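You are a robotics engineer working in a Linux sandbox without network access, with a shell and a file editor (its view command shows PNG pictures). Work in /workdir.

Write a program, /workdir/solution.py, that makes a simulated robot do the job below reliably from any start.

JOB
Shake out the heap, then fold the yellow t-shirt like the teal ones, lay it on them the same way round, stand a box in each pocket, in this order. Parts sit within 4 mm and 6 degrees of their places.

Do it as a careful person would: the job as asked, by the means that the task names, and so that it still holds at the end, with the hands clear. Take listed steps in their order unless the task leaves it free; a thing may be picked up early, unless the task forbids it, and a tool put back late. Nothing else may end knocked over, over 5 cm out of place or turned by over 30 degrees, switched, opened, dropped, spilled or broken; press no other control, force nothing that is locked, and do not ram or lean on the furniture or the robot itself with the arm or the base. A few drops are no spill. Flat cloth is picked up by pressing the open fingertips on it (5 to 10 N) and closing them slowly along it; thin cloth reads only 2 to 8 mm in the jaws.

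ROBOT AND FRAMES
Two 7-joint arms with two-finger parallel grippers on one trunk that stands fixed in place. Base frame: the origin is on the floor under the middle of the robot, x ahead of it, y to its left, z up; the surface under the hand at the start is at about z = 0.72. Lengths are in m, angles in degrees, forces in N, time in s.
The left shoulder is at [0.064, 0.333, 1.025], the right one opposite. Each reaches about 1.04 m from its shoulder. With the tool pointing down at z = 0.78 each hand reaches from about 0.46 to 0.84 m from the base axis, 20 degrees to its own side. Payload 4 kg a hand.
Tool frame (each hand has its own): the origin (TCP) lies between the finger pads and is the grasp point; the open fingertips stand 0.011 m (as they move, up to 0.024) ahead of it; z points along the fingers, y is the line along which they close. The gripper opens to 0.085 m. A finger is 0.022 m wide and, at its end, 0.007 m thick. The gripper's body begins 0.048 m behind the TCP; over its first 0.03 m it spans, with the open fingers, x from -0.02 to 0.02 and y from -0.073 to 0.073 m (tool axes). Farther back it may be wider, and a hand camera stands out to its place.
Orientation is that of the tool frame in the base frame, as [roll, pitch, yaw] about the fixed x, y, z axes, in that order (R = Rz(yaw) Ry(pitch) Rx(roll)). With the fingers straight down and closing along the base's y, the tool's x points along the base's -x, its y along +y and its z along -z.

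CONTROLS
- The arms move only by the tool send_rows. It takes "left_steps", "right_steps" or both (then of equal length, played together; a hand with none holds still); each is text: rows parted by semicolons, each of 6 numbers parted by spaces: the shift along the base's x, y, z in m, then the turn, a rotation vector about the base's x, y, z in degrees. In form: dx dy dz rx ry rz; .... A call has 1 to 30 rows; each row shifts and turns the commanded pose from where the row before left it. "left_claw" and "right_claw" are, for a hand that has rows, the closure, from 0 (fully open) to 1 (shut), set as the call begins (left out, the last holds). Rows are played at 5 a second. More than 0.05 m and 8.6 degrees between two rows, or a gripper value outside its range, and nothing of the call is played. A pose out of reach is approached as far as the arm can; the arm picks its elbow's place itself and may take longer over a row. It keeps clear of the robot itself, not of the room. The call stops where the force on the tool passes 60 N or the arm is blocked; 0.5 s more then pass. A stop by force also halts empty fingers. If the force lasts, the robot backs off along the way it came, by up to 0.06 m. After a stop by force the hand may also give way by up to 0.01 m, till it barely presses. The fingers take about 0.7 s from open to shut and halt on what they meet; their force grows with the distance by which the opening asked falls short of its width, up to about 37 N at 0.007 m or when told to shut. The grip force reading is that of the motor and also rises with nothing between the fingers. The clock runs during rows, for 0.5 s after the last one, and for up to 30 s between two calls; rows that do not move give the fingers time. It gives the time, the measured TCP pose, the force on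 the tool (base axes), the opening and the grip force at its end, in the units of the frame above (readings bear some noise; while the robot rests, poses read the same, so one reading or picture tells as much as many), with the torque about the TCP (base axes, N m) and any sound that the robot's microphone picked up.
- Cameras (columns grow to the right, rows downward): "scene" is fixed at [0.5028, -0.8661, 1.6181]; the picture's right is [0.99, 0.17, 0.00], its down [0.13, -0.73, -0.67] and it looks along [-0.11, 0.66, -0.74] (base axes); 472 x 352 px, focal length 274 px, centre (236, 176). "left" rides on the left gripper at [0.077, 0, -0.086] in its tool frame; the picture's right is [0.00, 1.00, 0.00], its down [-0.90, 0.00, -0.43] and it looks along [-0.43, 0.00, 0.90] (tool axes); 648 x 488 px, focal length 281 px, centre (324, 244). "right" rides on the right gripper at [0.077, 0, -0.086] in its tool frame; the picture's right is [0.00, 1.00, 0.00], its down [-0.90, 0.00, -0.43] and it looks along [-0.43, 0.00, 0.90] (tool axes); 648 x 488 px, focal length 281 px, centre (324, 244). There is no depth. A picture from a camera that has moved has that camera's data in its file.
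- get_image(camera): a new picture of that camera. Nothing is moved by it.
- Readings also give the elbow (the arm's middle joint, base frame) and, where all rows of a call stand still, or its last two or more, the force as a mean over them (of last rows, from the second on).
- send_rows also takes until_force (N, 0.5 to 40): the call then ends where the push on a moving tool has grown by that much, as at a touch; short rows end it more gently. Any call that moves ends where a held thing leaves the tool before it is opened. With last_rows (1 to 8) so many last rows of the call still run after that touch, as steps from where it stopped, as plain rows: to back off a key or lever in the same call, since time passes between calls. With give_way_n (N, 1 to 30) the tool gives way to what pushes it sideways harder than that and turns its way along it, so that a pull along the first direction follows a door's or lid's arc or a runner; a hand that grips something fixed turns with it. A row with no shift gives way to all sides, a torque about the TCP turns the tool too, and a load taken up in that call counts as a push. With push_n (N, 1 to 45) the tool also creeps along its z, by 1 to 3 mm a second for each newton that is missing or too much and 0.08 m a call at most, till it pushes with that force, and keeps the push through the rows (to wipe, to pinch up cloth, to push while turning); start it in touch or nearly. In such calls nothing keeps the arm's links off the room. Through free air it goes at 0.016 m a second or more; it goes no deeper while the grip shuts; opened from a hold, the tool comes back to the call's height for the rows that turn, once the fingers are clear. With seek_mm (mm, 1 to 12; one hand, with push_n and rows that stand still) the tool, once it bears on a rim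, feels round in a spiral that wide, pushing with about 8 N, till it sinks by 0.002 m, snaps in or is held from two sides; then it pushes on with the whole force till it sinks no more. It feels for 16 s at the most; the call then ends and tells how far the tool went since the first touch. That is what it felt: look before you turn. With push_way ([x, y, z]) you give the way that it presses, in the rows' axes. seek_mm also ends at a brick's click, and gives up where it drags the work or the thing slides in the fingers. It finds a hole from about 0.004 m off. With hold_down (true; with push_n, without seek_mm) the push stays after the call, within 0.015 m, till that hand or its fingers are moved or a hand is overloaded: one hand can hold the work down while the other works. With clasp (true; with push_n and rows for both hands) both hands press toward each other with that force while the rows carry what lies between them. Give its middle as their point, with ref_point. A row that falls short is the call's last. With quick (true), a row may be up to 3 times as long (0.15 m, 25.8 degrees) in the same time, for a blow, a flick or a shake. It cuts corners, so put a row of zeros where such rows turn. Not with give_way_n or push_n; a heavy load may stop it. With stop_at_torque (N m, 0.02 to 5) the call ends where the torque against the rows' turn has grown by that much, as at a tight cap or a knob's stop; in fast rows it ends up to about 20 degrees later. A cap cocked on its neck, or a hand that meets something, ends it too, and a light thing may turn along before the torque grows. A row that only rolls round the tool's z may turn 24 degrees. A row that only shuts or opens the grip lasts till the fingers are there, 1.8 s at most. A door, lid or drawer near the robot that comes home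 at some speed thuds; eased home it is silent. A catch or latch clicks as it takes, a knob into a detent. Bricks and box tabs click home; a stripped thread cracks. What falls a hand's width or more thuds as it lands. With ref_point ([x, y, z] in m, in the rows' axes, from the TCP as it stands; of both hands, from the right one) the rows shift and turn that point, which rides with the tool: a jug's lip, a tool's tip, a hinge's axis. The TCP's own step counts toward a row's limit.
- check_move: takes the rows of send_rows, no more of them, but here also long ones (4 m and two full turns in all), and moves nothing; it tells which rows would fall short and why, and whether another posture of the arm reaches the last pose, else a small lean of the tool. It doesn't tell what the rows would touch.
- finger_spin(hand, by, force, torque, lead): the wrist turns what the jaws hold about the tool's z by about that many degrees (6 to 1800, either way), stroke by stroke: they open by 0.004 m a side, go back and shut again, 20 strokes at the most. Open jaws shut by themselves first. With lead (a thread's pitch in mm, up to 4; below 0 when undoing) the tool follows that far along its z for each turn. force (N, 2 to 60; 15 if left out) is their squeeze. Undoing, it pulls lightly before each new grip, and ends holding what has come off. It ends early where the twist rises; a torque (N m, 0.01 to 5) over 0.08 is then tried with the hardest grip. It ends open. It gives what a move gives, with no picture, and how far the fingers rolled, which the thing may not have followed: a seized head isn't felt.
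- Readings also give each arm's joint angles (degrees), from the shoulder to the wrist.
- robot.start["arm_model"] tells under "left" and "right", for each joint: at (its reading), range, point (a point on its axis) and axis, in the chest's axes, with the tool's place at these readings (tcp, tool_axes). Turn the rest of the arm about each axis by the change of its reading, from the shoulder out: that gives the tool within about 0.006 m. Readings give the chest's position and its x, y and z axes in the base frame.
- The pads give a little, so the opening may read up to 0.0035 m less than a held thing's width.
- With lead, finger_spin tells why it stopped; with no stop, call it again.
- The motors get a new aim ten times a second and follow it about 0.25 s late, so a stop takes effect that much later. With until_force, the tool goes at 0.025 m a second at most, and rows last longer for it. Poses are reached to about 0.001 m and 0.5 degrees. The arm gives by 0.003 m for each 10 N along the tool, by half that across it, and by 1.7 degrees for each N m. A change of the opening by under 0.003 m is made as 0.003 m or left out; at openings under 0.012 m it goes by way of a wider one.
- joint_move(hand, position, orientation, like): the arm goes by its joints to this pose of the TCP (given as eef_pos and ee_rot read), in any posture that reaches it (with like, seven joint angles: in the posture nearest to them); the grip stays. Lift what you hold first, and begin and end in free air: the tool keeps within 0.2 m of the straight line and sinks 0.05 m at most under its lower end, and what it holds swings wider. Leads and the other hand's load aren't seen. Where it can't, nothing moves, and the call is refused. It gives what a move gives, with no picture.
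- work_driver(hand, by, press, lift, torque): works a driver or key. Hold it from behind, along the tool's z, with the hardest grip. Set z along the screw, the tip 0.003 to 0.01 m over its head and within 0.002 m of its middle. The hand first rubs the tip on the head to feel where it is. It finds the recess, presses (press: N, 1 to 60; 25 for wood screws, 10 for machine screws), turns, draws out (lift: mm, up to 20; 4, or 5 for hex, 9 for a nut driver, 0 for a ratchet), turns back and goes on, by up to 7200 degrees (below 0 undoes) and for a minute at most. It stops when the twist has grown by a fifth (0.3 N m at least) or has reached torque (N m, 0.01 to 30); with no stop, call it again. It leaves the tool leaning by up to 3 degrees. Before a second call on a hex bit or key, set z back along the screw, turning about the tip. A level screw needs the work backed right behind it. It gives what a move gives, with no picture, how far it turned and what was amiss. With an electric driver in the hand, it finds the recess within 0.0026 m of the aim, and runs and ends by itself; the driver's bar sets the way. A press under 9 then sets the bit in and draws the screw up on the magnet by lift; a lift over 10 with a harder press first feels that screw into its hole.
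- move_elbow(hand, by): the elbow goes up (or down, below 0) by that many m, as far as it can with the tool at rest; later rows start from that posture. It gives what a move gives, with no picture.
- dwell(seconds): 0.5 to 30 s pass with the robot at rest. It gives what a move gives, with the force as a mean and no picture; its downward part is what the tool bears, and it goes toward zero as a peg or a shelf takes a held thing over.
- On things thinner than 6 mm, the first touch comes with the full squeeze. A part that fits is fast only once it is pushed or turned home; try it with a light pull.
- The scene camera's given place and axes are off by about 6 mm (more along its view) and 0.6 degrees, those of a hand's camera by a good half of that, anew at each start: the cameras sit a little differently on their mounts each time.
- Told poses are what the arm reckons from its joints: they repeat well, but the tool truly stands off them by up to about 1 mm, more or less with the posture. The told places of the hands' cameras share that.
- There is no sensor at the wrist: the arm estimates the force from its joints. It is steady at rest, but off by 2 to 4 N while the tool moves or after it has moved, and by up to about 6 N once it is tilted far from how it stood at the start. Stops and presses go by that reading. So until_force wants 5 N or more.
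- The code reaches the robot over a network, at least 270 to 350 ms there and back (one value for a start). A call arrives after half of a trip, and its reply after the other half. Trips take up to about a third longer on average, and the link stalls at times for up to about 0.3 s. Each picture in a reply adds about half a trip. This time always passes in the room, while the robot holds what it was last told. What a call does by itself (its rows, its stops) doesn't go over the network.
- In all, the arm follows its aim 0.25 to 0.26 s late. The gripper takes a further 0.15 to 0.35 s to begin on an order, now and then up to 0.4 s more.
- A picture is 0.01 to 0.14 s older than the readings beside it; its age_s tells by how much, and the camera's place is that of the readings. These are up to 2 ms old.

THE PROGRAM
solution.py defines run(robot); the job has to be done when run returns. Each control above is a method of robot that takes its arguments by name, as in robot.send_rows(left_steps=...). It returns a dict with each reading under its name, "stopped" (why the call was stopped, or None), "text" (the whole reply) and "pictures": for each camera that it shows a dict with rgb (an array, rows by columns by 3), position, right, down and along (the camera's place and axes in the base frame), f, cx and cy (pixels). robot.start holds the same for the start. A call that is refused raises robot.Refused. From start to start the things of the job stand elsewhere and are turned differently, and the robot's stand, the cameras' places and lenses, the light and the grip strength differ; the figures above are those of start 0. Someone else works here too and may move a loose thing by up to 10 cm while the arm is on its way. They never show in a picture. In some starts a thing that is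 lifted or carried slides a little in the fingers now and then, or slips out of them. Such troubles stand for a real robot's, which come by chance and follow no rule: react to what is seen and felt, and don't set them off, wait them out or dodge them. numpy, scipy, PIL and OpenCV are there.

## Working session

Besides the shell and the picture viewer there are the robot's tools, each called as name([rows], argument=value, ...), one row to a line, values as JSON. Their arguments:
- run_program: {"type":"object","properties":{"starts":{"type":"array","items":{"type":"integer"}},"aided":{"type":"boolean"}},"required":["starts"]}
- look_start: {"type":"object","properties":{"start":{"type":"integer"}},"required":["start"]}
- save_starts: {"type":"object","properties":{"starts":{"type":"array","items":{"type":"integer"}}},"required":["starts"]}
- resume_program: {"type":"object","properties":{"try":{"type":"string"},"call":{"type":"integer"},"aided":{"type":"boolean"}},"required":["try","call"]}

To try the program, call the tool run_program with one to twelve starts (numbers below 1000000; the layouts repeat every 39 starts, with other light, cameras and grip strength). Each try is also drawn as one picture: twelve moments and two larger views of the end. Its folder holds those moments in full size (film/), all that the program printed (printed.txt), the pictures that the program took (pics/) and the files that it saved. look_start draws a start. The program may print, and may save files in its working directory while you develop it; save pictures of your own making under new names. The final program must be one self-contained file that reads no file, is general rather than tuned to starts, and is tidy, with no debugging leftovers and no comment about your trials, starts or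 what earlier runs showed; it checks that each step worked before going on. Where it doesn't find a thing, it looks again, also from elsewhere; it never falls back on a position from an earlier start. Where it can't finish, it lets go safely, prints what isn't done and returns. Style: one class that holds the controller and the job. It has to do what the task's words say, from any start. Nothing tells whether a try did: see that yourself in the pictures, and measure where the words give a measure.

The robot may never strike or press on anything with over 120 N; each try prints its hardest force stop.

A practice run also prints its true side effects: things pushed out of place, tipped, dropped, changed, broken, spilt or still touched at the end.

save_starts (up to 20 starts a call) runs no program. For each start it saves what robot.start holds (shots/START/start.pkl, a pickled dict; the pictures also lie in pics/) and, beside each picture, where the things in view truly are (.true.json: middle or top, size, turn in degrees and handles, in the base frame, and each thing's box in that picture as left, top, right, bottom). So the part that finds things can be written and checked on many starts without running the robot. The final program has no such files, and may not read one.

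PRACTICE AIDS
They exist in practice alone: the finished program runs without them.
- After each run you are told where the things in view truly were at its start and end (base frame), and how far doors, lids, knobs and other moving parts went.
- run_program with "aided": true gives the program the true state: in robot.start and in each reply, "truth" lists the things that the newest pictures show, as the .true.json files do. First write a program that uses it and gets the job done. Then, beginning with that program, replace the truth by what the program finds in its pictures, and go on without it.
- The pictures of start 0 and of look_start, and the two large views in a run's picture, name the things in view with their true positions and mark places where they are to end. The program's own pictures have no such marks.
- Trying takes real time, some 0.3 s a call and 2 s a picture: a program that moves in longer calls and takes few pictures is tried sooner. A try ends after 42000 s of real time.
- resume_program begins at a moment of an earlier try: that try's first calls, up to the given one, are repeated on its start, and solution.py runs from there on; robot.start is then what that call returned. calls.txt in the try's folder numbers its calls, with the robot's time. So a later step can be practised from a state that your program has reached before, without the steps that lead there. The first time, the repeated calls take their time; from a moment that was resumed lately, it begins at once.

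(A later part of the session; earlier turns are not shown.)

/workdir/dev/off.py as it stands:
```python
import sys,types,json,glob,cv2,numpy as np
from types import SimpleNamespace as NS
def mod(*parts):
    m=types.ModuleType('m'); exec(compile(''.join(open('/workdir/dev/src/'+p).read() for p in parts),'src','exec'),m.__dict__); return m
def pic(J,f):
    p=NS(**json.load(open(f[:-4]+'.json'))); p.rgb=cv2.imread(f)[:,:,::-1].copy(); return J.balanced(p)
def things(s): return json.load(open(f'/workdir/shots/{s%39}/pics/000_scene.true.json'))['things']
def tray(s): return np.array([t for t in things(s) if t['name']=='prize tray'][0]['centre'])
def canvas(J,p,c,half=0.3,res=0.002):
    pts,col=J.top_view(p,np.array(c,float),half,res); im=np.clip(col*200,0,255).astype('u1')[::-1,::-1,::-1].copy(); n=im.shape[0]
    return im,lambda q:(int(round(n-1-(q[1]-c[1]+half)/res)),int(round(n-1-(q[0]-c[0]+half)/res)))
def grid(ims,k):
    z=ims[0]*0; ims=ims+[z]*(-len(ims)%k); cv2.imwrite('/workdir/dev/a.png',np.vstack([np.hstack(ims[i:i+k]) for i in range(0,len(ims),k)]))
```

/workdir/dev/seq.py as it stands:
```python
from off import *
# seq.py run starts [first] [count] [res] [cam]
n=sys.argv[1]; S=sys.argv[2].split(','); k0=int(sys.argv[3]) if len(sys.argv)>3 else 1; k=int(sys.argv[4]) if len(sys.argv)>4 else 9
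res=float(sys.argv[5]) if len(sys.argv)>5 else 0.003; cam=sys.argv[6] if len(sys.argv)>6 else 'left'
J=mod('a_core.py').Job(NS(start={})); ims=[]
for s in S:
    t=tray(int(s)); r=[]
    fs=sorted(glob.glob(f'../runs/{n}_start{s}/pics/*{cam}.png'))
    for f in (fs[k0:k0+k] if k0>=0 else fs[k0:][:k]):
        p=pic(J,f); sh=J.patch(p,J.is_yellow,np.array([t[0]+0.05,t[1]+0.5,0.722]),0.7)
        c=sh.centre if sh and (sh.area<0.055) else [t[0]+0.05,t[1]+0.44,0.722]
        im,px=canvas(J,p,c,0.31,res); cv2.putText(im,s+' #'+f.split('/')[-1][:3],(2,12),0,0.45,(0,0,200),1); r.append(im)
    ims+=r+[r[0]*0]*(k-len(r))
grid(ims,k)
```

View /workdir/dev/a.png

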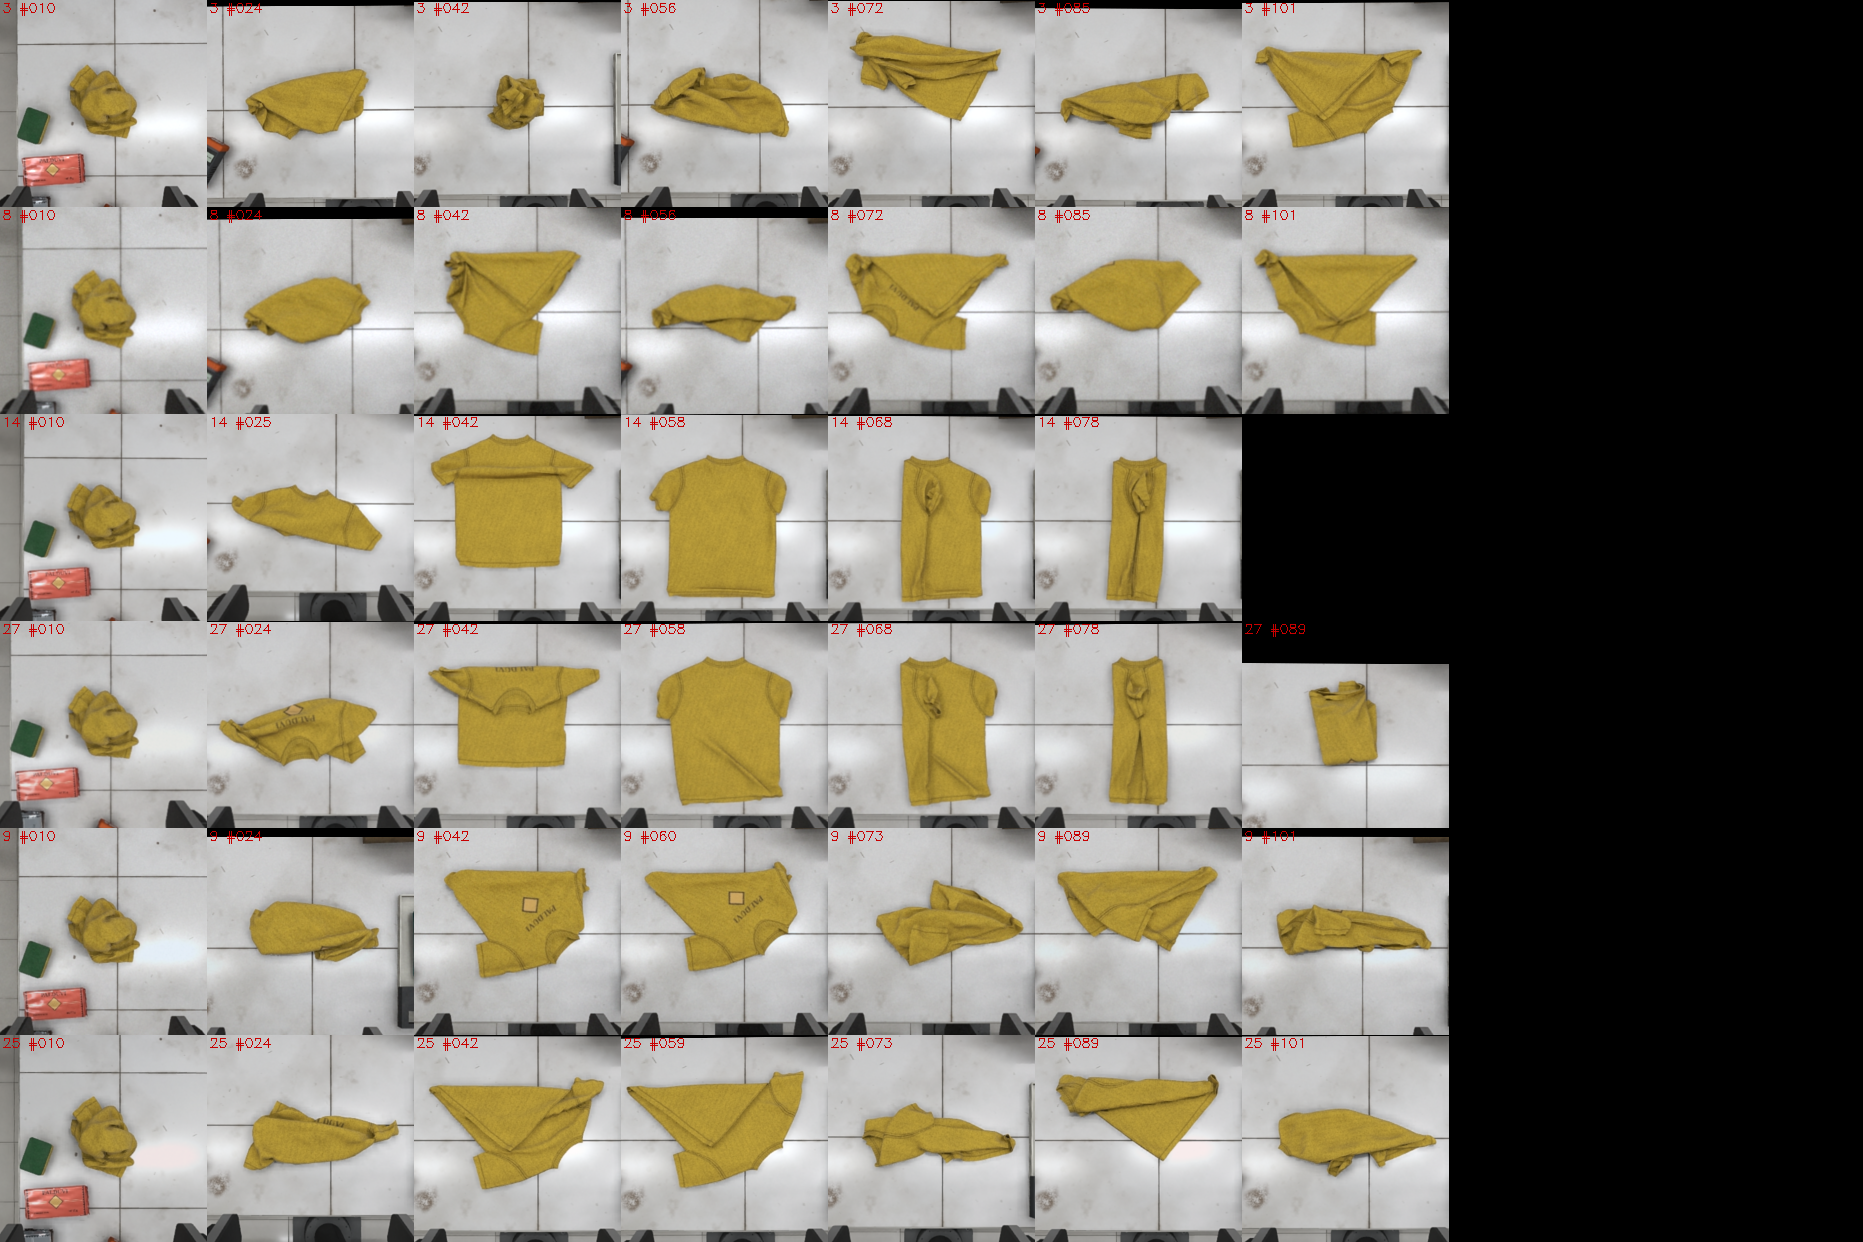

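```bash
cd /workdir/dev; python3 seq.py 010 28,13,35,38,0,20 3 8 0.0033; cp a.png b.png; for s in 14 27; do sed -n '/^#.* v /,$p' ../runs/010_start$s/log.txt | cut -c1-175 | grep -v "press"; done; grep -h '!!' ../runs/010_start*/log.txt | cut -c1-110 | sed 's/#[0-9]* //; s/row [0-9]*//' | sort | uniq -c; grep -ho 'span.*wider [0-9.-]*' ../runs/010_start*/log.txt | tr '\n' ';' | sed 's/span //g; s/ wider /+/g'
```

```text
#42 t=119 v -0.004 0.422 u+ [160, 158, 158, 158, 160, 161, 203, 222, 201, 172] u- [159, 157, 157, 158, 157, 155, 169, 177, 180, 164]
#45 t=129 pinched | l [650, 307, 755, 178, 0, 0] F[1, 0, -1] gap 0.0024 | r [358, 266, 757, 178, 0, 0] F[1, -2, -2] gap 0.0024
  #50 pic left open 0.68 top 0.758 neck [0.734, 0.109, 0.722] own [[0.325, -0.051, 0.722], [0.316, 0.127, 0.736], [0.619, 0.098, 0.736], [0.59, -0.064, 0.721]]
#50 t=139 v -0.017 0.415 u+ [76, 78, 82, 83, 85, 86, 86, 86, 87, 86, 84] u- [159, 158, 154, 153, 151, 150, 162, 170, 173, 161, 85]
#53 t=151 pinched | l [344, -29, 756, 178, 0, 0] F[1, 1, -1] gap 0.0035 | r [636, -54, 756, 178, 0, 0] F[-1, -1, 1] gap 0.0064
  #58 pic left open 0.46 top 0.762 neck [0.732, 0.104, 0.722] own [[0.323, 0.118, 0.74], [0.316, 0.134, 0.736], [0.614, 0.094, 0.731], [0.598, 0.073, 0.758]]
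#58 t=161 v -0.014 0.417 u+ [82, 80, 80, 80, 79, 77, 76, 78, 80, 79, 78] u- [68, 75, 76, 77, 77, 75, 75, 76, 78, 78, 76]
#61 t=170 pinched | l [722, 170, 758, -92, 0, 12] F[1, 1, -1] gap 0.0032 | r [716, 38, 758, 88, 0, 18] F[-1, -1, 2] gap 0.0019
#62 t=174 half | l [350, 181, 764, -92, 12, 3] F[1, 0, -1] gap 0.0032 | r [340, 56, 764, 88, -30, 12] F[-2, -2, 0] gap 0.0019
  #63 pic scene open 0.22 top 0.788 neck [0.358, 0.128, 0.765] own [[0.339, 0.112, 0.739], [0.33, 0.123, 0.739], [0.43, 0.102, 0.747], [0.433, 0.055, 0.73]]
  #65 !! ['right hand out of reach, approached as far as the arm can'] stopped in row 2 (right hand): the arm was blocked (arm near the robot's body); the commanded pose is no
FAILED a move was stopped: stopped in row 2 (right hand): the arm was blocked (arm near the robot's body); the commanded pose is now the measured one
#42 t=118 v -0.003 0.431 u+ [146, 151, 154, 155, 157, 158, 198, 196, 193, 175, 95] u- [157, 152, 155, 157, 160, 163, 190, 204, 205, 167, 89]
#45 t=126 pinched | l [636, 346, 755, -176, 0, 0] F[0, 1, -4] gap 0.0040 | r [348, 282, 755, -176, 0, 0] F[0, 0, -1] gap 0.0025
  #50 pic left open 0.68 top 0.752 neck [0.736, 0.17, 0.722] own [[0.34, -0.014, 0.723], [0.316, 0.164, 0.737], [0.614, 0.162, 0.737], [0.625, -0.006, 0.721]]
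#50 t=135 v -0.009 0.430 u+ [78, 78, 81, 84, 86, 87, 84, 82, 83, 82, 80] u- [159, 154, 155, 154, 155, 158, 186, 197, 200, 178, 96]
#53 t=143 pinched | l [367, 0, 756, -177, 0, 0] F[-2, 2, -2] gap 0.0032 | r [661, -24, 756, -177, 0, 0] F[0, 0, -1] gap 0.0032
  #58 pic left open 0.46 top 0.761 neck [0.737, 0.157, 0.722] own [[0.319, 0.143, 0.74], [0.318, 0.19, 0.737], [0.613, 0.152, 0.732], [0.633, 0.154, 0.759]]
#58 t=153 v -0.014 0.429 u+ [98, 97, 90, 84, 82, 77, 73, 68, 68, 67, 66] u- [69, 74, 76, 79, 79, 80, 82, 83, 84, 84, 82]
#61 t=166 pinched | l [338, 208, 759, -87, 0, 12] F[-1, 1, -1] gap 0.0053 | r [338, 79, 757, 94, 0, 12] F[-1, 0, -2] gap 0.0067
#62 t=171 half | l [725, 232, 765, -87, -9, 12] F[-2, 0, -1] gap 0.0053 | r [735, 99, 767, 93, -9, 24] F[-1, 0, -2] gap 0.0047
  #63 pic scene open 0.22 top 0.771 neck [0.729, 0.147, 0.722] own [[0.704, 0.153, 0.758], [0.722, 0.218, 0.758], [0.609, 0.146, 0.734], [0.657, 0.151, 0.737]]
  #67 pic left open 0.27 top 0.762 neck [0.729, 0.147, 0.722] own [[0.792, 0.174, 0.722], [0.769, 0.225, 0.733], [0.609, 0.146, 0.734], [0.656, 0.151, 0.738]]
#67 t=179 v 0.233 0.478 u+ [71, 78, 82, 89, 95, 97] u- [90, 90, 94, 94, 92, 64]
#71 t=191 pinched | r [776, 159, 767, -86, 21, -36] F[0, 0, 0] gap 0.0000
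#75 t=197 pinched | r [770, 159, 766, -86, 21, -36] F[-1, 0, -1] gap 0.0000
#79 t=203 pinched | r [764, 159, 765, -86, 21, -36] F[0, 0, -2] gap 0.0000
FAILED the fingers did not catch the cloth
      2   !! ['left hand out of reach, approached as far as the arm can', 'right hand out of reach, approached as 
      4   !! ['left hand out of reach, approached as far as the arm can'] None
      2   !! ['right hand out of reach, approached as far as the arm can'] None
      1   !! ['right hand out of reach, approached as far as the arm can'] stopped in  (right hand): the arm 
      8   !! [] stopped in  (left hand): the force on the tool changed by as much as was asked; the commanded
      3   !! [] stopped in  (right hand): the force on the tool changed by as much as was asked; the commande
      1   !! [] stopped in  (right hand): the force on the tool passed its limit at 64 N (the readings are fr
      1   !! [] stopped in  (right hand): the held thing left the tool; the commanded pose is now the measur
      1   !! [] stopped in  (right hand): the held thing left the tool; the commanded pose is now the measure
0.333+0.054;0.432+0.055;0.403+0.057;0.349+0.053;0.452+0.054;0.480+0.048;0.441+0.053;0.422+0.054;0.271+0.038;0.352+0.054;0.427+0.053;0.451+0.054;0.436+0.054;0.480+0.053;0.414+0.042;0.430+0.053;0.429+0.055;0.276+0.035;0.336+0.054;0.425+0.054;0.484+0.053;0.419+0.053;0.375+0.047;0.401+0.054;0.362+0.054;0.277+0.036;0.271+0.051;0.426+0.053;0.269+0.039;0.264+0.035;0.331+0.032;0.391+0.054;0.407+0.053;0.346+0.054;0.390+0.053;0.395+0.053;0.425+0.044;
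```

View /workdir/dev/b.png

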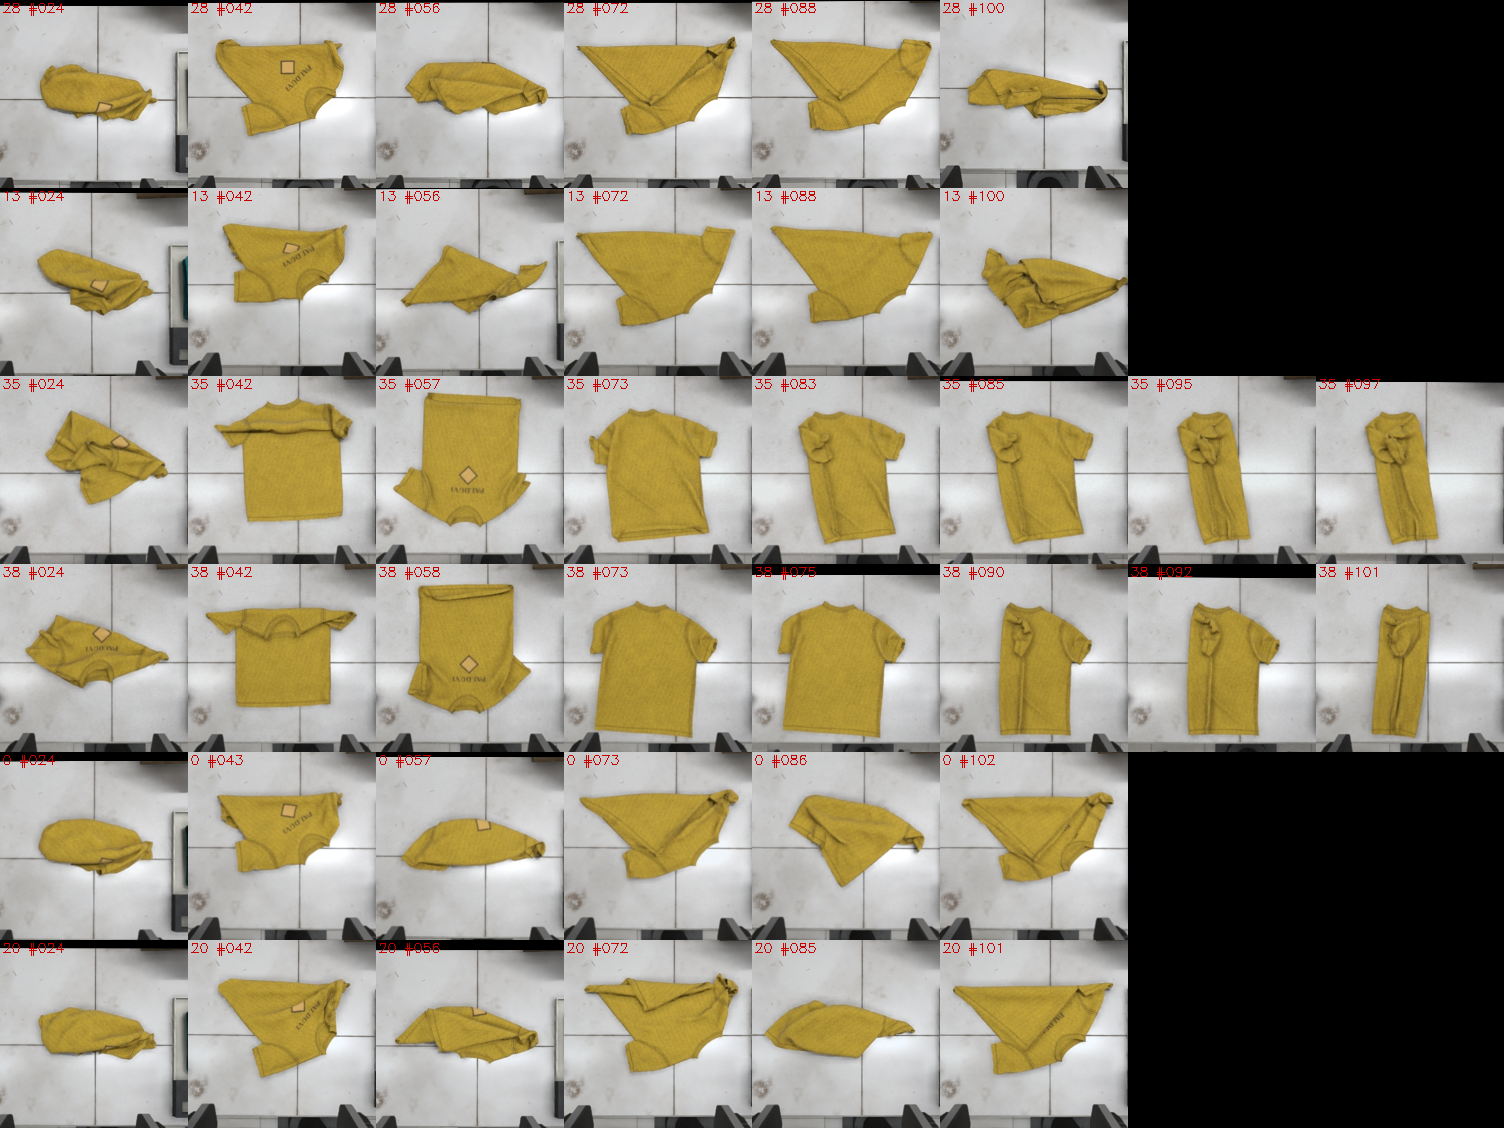

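```bash
cd /workdir; ls dev dev/src; wc -l dev/src/*
```

```text
dev:
a.png
b.png
e1.py
e2.py
e3.py
e4.py
e5.py
fake.py
lib.py
m_left_0.png
m_left_12.png
m_left_24.png
m_left_36.png
m_right_0.png
m_right_12.png
m_right_24.png
m_right_36.png
m_scene_0.png
m_scene_12.png
m_scene_24.png
m_scene_36.png
mk.sh
mont.py
off.py
ortho.py
rel.py
seq.py
sheet.py
src
t1.py
t2.py
tops.py
u.py

dev/src:
a_core.py
b_cloth.py
x1.py
z_dev.py
  373 dev/src/a_core.py
  347 dev/src/b_cloth.py
   10 dev/src/x1.py
   23 dev/src/z_dev.py
  753 total
```

```bash
cd /workdir/dev; cat src/a_core.py
```

```text
"""Shake out and fold the yellow t-shirt, lay it on the teal pile, stand a box in each pocket."""
from types import SimpleNamespace

import cv2
import numpy as np
from scipy import ndimage
from scipy.spatial.transform import Rotation

HANDS = ("left", "right")
SIDE = {"left": 1, "right": -1}
OTHER = {"left": "right", "right": "left"}
X, Y, Z = np.eye(3)
TABLE = 0.72

# The robot
SHOULDER = {h: np.array([0.062, 0.332 * SIDE[h], 1.025]) for h in HANDS}
UPPER_ARM, FOREARM, WRIST = 0.4208, 0.3143, 0.3095
CAMERA = np.array([0.077, 0.0, -0.086])
MAX_OPENING = 0.085
TIP = 0.022                 # from the TCP to the ends of nearly shut fingers
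CLEAR_ROWS = 285            # below this row a hand camera sees its own fingers

# The shirt
BODY_HALF_WIDTH, BODY_LENGTH = 0.16, 0.44
PILE_TOP = TABLE + 0.046


class Job:
    """The controller of both arms, the seeing, and the steps of the job."""

    class Failed(Exception):
        """A step did not do what it should."""

    def __init__(self, robot):
        self.robot = robot
        self.now = dict(robot.start)

    # ------------------------------------------------------------------ geometry

    @staticmethod
    def way(azimuth):
        return np.array([np.cos(np.radians(azimuth)), np.sin(np.radians(azimuth)), 0.0])

    @staticmethod
    def azimuth(v):
        return np.degrees(np.arctan2(v[1], v[0]))

    @staticmethod
    def unit(v):
        return v / np.linalg.norm(v)

    @staticmethod
    def wrap(angle, period=360):
        return (angle + period / 2) % period - period / 2

    @staticmethod
    def at(point, z):
        return np.array([point[0], point[1], z])

    @staticmethod
    def slant(toward, angle):
        """The direction that leans from straight down toward a level direction."""
        return np.sin(np.radians(angle)) * toward - np.cos(np.radians(angle)) * Z

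    @staticmethod
    def frame(angles):
        """Tool axes for (yaw, tilt, lean). The jaws close along yaw + 90 degrees; tilt lifts
        that line out of the level, and lean swings the fingertips about it, toward yaw."""
        return Rotation.from_euler("ZXY", np.asarray(angles) * [1, 1, -1], degrees=True).as_matrix() * [-1, 1, -1]

    @staticmethod
    def finger_drop(axes, opening):
        """How far the lowest corner of the fingertips lies under the TCP."""
        ahead = 0.0235 - 0.0125 * (opening / MAX_OPENING) ** 2.6
        return -axes[..., 2, 2] * ahead + abs(axes[..., 2, 0]) * 0.011 + abs(axes[..., 2, 1]) * (opening / 2 + 0.004)

    @staticmethod
    def posture(hand, tcp, axes):
        """Shoulder-to-wrist distance, wrist bend and wrist roll with the elbow up."""
        def dot(a, b):
            return (a * b).sum(-1, keepdims=True)

        along = axes[..., 2]
        arm = tcp - WRIST * along - SHOULDER[hand]
        distance = np.linalg.norm(arm, axis=-1, keepdims=True)
        out = arm / distance
        up = Z - out * out[..., 2:]
        up /= np.linalg.norm(up, axis=-1, keepdims=True) + 1e-9
        span = np.clip(distance, 0.15, UPPER_ARM + FOREARM - 1e-4)
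        foot = (UPPER_ARM ** 2 - FOREARM ** 2 + span ** 2) / (2 * span)
        fore = (out * (span - foot) - up * np.sqrt(UPPER_ARM ** 2 - foot ** 2)) / FOREARM
        bend = np.degrees(np.arccos(np.clip(dot(fore, along), -1, 1)))
        roll = np.degrees(np.arctan2(-dot(fore, axes[..., 1]), dot(fore, axes[..., 0])))
        return distance[..., 0], bend[..., 0], roll[..., 0]

    def strain(self, hand, tcp, axes):
        """Zero where the arm reaches the pose with room to spare and the camera clears the table."""
        distance, bend, roll = self.posture(hand, tcp, axes)
        camera_height = (tcp + axes @ CAMERA)[..., 2] - TABLE
        excess = (1000 * (distance - 0.708), 1000 * (0.262 - distance), 3 * (bend - 108),
                  abs(roll) - 160, 1000 * (0.052 - camera_height))
        return sum(np.maximum(e, 0) for e in excess)

    def fit(self, hand, place, wish, yaw, level=False):
        """The pose with the fingertips at place that leans from the wished finger direction no more than
        the arm's reach demands, and its cost. With level, the jaws keep the wish's own tilt if they can."""
        tilt, lean = (g.ravel() for g in np.meshgrid(np.arange(-60, 61, 3.0), np.arange(-66, 67, 3.0)))
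        angles = np.c_[np.full_like(tilt, yaw), tilt, lean]
        axes = self.frame(angles)
        tcp = place - TIP * axes[..., 2]
        tcp[:, 2] = place[2] + self.finger_drop(axes, 0)
        cost = np.degrees(np.arccos(np.clip(axes[..., 2] @ self.unit(wish), -1, 1))) + 100 * self.strain(hand, tcp, axes)
        if level:
            cost += 30 * abs(tilt - 3 * round(np.degrees(np.arcsin(self.unit(wish) @ self.way(yaw + 90))) / 3))
        k = np.argmin(cost)
        return np.r_[tcp[k], angles[k]], cost[k] + 0.05 * abs(self.posture(hand, tcp[k], axes[k])[2])

    def plan(self, hand, points, closing, slack=0, camera=None):
        """Poses that take the fingertips through points of (place, wished finger direction[, turn]).
        The jaws close along the azimuth `closing`, give or take `slack`; `camera` is its better side."""
        options = []
        for offset in np.arange(-slack, slack + 1, 15.0):
            for yaw in (closing + offset - 90, closing + offset + 90):
                poses, costs = zip(*(self.fit(hand, place, wish, yaw + sum(turn), level=i == 0)
                                     for i, (place, wish, *turn) in enumerate(points)))
                wrong_side = camera is not None and self.way(yaw) @ camera > 0
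                options.append((np.mean(costs) + 0.5 * abs(offset) + 40 * wrong_side, list(poses)))
        return min(options, key=lambda option: option[0])[1]

    def view_pose(self, hand, target, distance, slope=12):
        """The pose from which the hand's camera sees the target in the clear part of its picture."""
        for more in range(0, 40, 3):
            heading = self.azimuth(target - SHOULDER[hand]) * min(more / 9, 1)
            angles = np.array([heading + 180, 0, -(slope + more + 10)])
            axes = self.frame(angles)
            tcp = target - distance * self.slant(self.way(heading), slope + more) - axes @ CAMERA
            if self.strain(hand, tcp, axes) == 0:
                break
        return np.r_[tcp, angles]

    # ------------------------------------------------------------------ moving

    def pose(self, hand):
        """The hand's pose as x, y, z, yaw, tilt, lean."""
        axes = Rotation.from_euler("xyz", self.now[hand + "_ee_rot"], degrees=True).as_matrix()
        angles = Rotation.from_matrix(axes * [-1, 1, -1]).as_euler("ZXY", degrees=True) * [1, 1, -1]
        return np.r_[self.now[hand + "_eef_pos"], angles]

    def shifted(self, hand, shift):
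        return self.pose(hand) + np.r_[shift, 0, 0, 0]

    def eased(self, hand, shift):
        """The shifted pose, leaning a little where the arm would otherwise run out of reach."""
        pose = self.shifted(hand, shift)
        axes = self.frame(pose[3:])
        if self.strain(hand, pose[:3], axes) < 8:
            return pose
        place = self.at(pose[:3] + TIP * axes[:, 2], pose[2] - self.finger_drop(axes, 0))
        return self.fit(hand, place, axes[:, 2], pose[3])[0]

    def fingertips(self, hand):
        pose = self.pose(hand)
        return pose[:3] + TIP * self.frame(pose[3:])[:, 2]

    def gap(self, hand):
        return self.now[hand + "_finger_gap"]

    def unwound(self, hand, pose):
        """The same pose with its yaw within the wrist's one turn."""
        pose = np.array(pose, float)
        wrist = pose[:3] - WRIST * self.frame(pose[3:])[:, 2]
        neutral = 180 + np.clip(self.azimuth(wrist - SHOULDER[hand]), -100, 100)
        pose[3] = neutral + self.wrap(pose[3] - neutral)
        return pose

    def send(self, rows, openings=None, **options):
        """Plays rows of any number. Returns why they were stopped, or None."""
        claws = {h + "_claw": float(np.clip(1 - w / MAX_OPENING, 0, 1)) for h, w in (openings or {}).items()}
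        for first in range(0, len(next(iter(rows.values()))), 30):
            steps = {h + "_steps": ";".join(" ".join(f"{v:.5f}" for v in row) for row in r[first:first + 30])
                     for h, r in rows.items()}
            self.now.update(self.robot.send_rows(**steps, **claws, **options))
            if self.now["stopped"]:
                break
        return self.now["stopped"]

    def move(self, ways, openings=None, step=0.045, rest=0, **options):
        """Takes the hands through their lists of poses together, in straight lines."""
        tracks = {h: [self.unwound(h, self.pose(h))] for h in ways}
        for goals in zip(*ways.values()):
            legs = {h: (tracks[h][-1], self.unwound(h, goal)) for h, goal in zip(ways, goals)}
            count = int(max(max(np.linalg.norm((b - a)[:3]) / step, self.turn_bound(b - a) / 8.2)
                            for a, b in legs.values())) + 1
            for h, (a, b) in legs.items():
                tracks[h] += [a + (b - a) * (i + 1) / count for i in range(count)]
        rows = {}
        for h, track in tracks.items():
            track = np.array(track + track[-1:] * rest)
            turned = Rotation.from_matrix(self.frame(track[:, 3:]))
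            rows[h] = np.c_[np.diff(track[:, :3], axis=0), (turned[1:] * turned[:-1].inv()).as_rotvec(degrees=True)]
        return self.send(rows, openings, **options)

    @staticmethod
    def turn_bound(change):
        """No turn that changes yaw, tilt and lean by this much is larger."""
        yaw, tilt, lean = abs(change[3:])
        return np.hypot(tilt, yaw + lean)

    def go(self, ways, openings=None, **options):
        """A move that has to get through."""
        stopped = self.move(ways, openings, **options)
        if stopped:
            raise self.Failed(f"a move was stopped: {stopped}")

    def jaws(self, openings, rows=1):
        self.send({h: np.zeros((rows, 6)) for h in openings}, openings)

    def swing_to(self, hand, pose):
        """Goes to a pose by the joints, ending with the elbow up and the wrist unwound."""
        axes = self.frame(pose[3:])
        _, bend, roll = self.posture(hand, pose[:3], axes)
        heading = self.azimuth(pose[:3] - WRIST * axes[:, 2] - SHOULDER[hand])
        like = [-SIDE[hand] * heading, 35, 0, 80, 0, bend, SIDE[hand] * roll]
        try:
            self.now.update(self.robot.joint_move(
                hand=hand, position=pose[:3].tolist(), like=[float(v) for v in like],
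                orientation=Rotation.from_matrix(axes).as_euler("xyz", degrees=True).tolist()))
        except self.robot.Refused:
            self.go({hand: [pose]})

    # ------------------------------------------------------------------ seeing

    def picture(self, camera):
        """A new picture, with its colours measured against the pale table."""
        picture = SimpleNamespace(**self.robot.get_image(camera=camera)["pictures"][camera])
        return self.balanced(picture)

    @staticmethod
    def balanced(picture):
        for name in ("position", "right", "down", "along"):
            setattr(picture, name, np.array(getattr(picture, name), float))
        colour = cv2.GaussianBlur(np.asarray(picture.rgb, np.float32), (0, 0), 0.7) + 4
        sample = colour[:CLEAR_ROWS:4, ::4].reshape(-1, 3)
        pale = (sample.max(1) < 1.35 * sample.min(1)) & (sample.mean(1) >= np.percentile(sample.mean(1), 60))
        picture.colour = colour / np.median(sample[pale] if pale.any() else sample, axis=0)
        return picture

    @staticmethod
    def project(picture, points):
        """Columns and rows at which points appear."""
        ray = points - picture.position
        depth = np.maximum(ray @ picture.along, 1e-3)
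        return np.stack([ray @ picture.right / depth * picture.f + picture.cx - 0.5,
                         ray @ picture.down / depth * picture.f + picture.cy - 0.5], -1)

    def sample(self, picture, points):
        """The colours at a grid of points; black outside the picture."""
        pixels = self.project(picture, points).astype(np.float32)
        return cv2.remap(picture.colour, pixels[..., 0], pixels[..., 1], cv2.INTER_LINEAR)

    def top_view(self, picture, centre, half, cell=0.002):
        """The picture as seen from straight above, on the level of centre: (points, colours)."""
        ticks = np.arange(-half, half, cell)
        points = centre + ticks[:, None, None] * X + ticks[None, :, None] * Y
        return points, self.sample(picture, points)

    @staticmethod
    def is_yellow(c):
        return (c[..., 2] < 0.62 * c[..., 1]) & (c[..., 0] > 1.03 * c[..., 1]) & (c[..., 0] < 1.45 * c[..., 1])

    @staticmethod
    def is_teal(c):
        return (c[..., 0] < 0.62 * c[..., 1]) & (abs(c[..., 2] - 1.05 * c[..., 1]) < 0.13 * c[..., 1])

    def patch(self, picture, test, centre, half=0.5, least=0.008):
        """The largest patch of a colour on the level of centre, or None."""
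        cell = 0.002
        points, colour = self.top_view(picture, centre, half, cell)
        mask = ndimage.binary_opening(ndimage.binary_closing(test(colour), iterations=2), iterations=1)
        labels, count = ndimage.label(ndimage.binary_fill_holes(mask))
        if count == 0:
            return None
        mask = labels == 1 + np.argmax(np.bincount(labels.ravel())[1:])
        if mask.sum() * cell ** 2 < least:
            return None
        rim = cv2.findContours(mask.astype(np.uint8), cv2.RETR_EXTERNAL, cv2.CHAIN_APPROX_NONE)[0][0][:, 0]
        outline = self.resampled(points[rim[:, 1], rim[:, 0]], cell)
        pixels = self.project(picture, outline)
        whole = pixels.min() > 5 and pixels[:, 0].max() < 2 * picture.cx - 5 and pixels[:, 1].max() < CLEAR_ROWS + 5
        return SimpleNamespace(points=points[mask], colour=colour[mask], outline=outline, whole=whole,
                               centre=points[mask].mean(0), area=mask.sum() * cell ** 2)

    @staticmethod
    def resampled(outline, spacing):
        """A closed outline, smoothed, anticlockwise, with evenly spaced points."""
        outline = ndimage.gaussian_filter1d(outline, 1.0, axis=0, mode="wrap")
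        if np.cross(outline, np.roll(outline, -1, axis=0))[:, 2].sum() < 0:
            outline = outline[::-1]
        closed = np.vstack([outline, outline[:1]])
        run = np.r_[0, np.cumsum(np.linalg.norm(np.diff(closed, axis=0), axis=1))]
        ticks = np.arange(0, run[-1], spacing)
        return np.stack([np.interp(ticks, run, closed[:, k]) for k in range(3)], -1)

    @staticmethod
    def corners(patch, arm=0.024, bluntest=140):
        """The outline's outward corners: where, how sharp, and which way is inward."""
        outline, k = patch.outline, int(arm / 0.002)
        back, ahead = np.roll(outline, k, axis=0) - outline, np.roll(outline, -k, axis=0) - outline
        angle = np.degrees(np.arctan2(np.cross(ahead, back)[:, 2], (ahead * back).sum(1))) % 360
        peaks = (angle <= ndimage.minimum_filter1d(angle, 2 * k + 1, mode="wrap")) & (angle < bluntest)
        inward = (back + ahead) / (np.linalg.norm(back + ahead, axis=1, keepdims=True) + 1e-9)
        return [SimpleNamespace(index=i, place=outline[i], angle=angle[i], inward=inward[i])
                for i in np.flatnonzero(peaks)]

    def find_hem(self, shirt):
        """The shirt's frame from its hem, a straight edge between two straight sides, or None."""
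        outline = shirt.outline
        rolled = np.vstack([outline] * 3)
        best = None
        candidates = self.corners(shirt, arm=0.04, bluntest=135)
        for a in candidates:
            for b in candidates:
                run = (b.index - a.index) % len(outline)
                if not 0.22 < np.linalg.norm(b.place - a.place) < 0.345 or run > 190:
                    continue
                i, j = a.index + len(outline), a.index + len(outline) + run
                edges = [self.fit_line(e) for e in (rolled[i - 90:i - 25], rolled[i + 20:j - 20], rolled[j + 25:j + 90])]
                first, hem, second = edges
                if max(abs(first.way @ hem.way), abs(second.way @ hem.way)) > 0.4 or first.way @ second.way > -0.93:
                    continue
                ends = [self.crossing(first, hem), self.crossing(second, hem)]
                missing = [np.linalg.norm(outline - end, axis=1).min() for end in ends]
                rough = max(e.rough for e in edges)
                width = np.linalg.norm(ends[1] - ends[0])
                if rough < 0.008 and 0.265 < width < 0.35 and (best is None or rough < best.rough):
                    up = self.unit(second.way - first.way)
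                    best = SimpleNamespace(ends=ends, missing=missing, rough=rough, width=width, up=up,
                                           across=np.cross(Z, up), origin=(ends[0] + ends[1]) / 2,
                                           skew=abs(up @ hem.way))
        return best

    @staticmethod
    def fit_line(points):
        middle = points.mean(0)
        way = np.linalg.svd(points - middle, full_matrices=False)[2][0]
        way = way * np.sign(way @ (points[-1] - points[0]))
        return SimpleNamespace(middle=middle, way=way, rough=abs((points - middle) @ np.cross(Z, way)).max())

    @staticmethod
    def crossing(a, b):
        normal = np.cross(Z, b.way)
        return a.middle + a.way * ((b.middle - a.middle) @ normal) / (a.way @ normal)

    @staticmethod
    def local(points, frame):
        """Points as (across, up) in the shirt's frame."""
        return (points - frame.origin) @ frame.across, (points - frame.origin) @ frame.up

    def body_cover(self, shirt, hem):
        """The share of a flat shirt's body that the patch covers, on its poorer side."""
        u, v = self.local(shirt.points, hem)
        inside = (abs(u) < 0.15) & (v > 0.01) & (v < np.minimum(0.41, 0.44 - 0.4 * abs(u)))
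        whole = 0.075 * 0.40 + 0.075 * 0.385
        return min((inside & (u * side > 0)).sum() for side in (1, -1)) * 0.002 ** 2 / whole

    def print_share(self, shirt, frame, low, high):
        """The share of a band down the shirt's middle that is printed rather than plain."""
        u, v = self.local(shirt.points, frame)
        band = shirt.colour[(abs(u) < 0.06) & (v > low) & (v < high)]
        if len(band) == 0:
            return 0.0
        blueness = band[:, 2] / band[:, 1]
        return float(np.mean(blueness > np.median(blueness) + 0.1))
```

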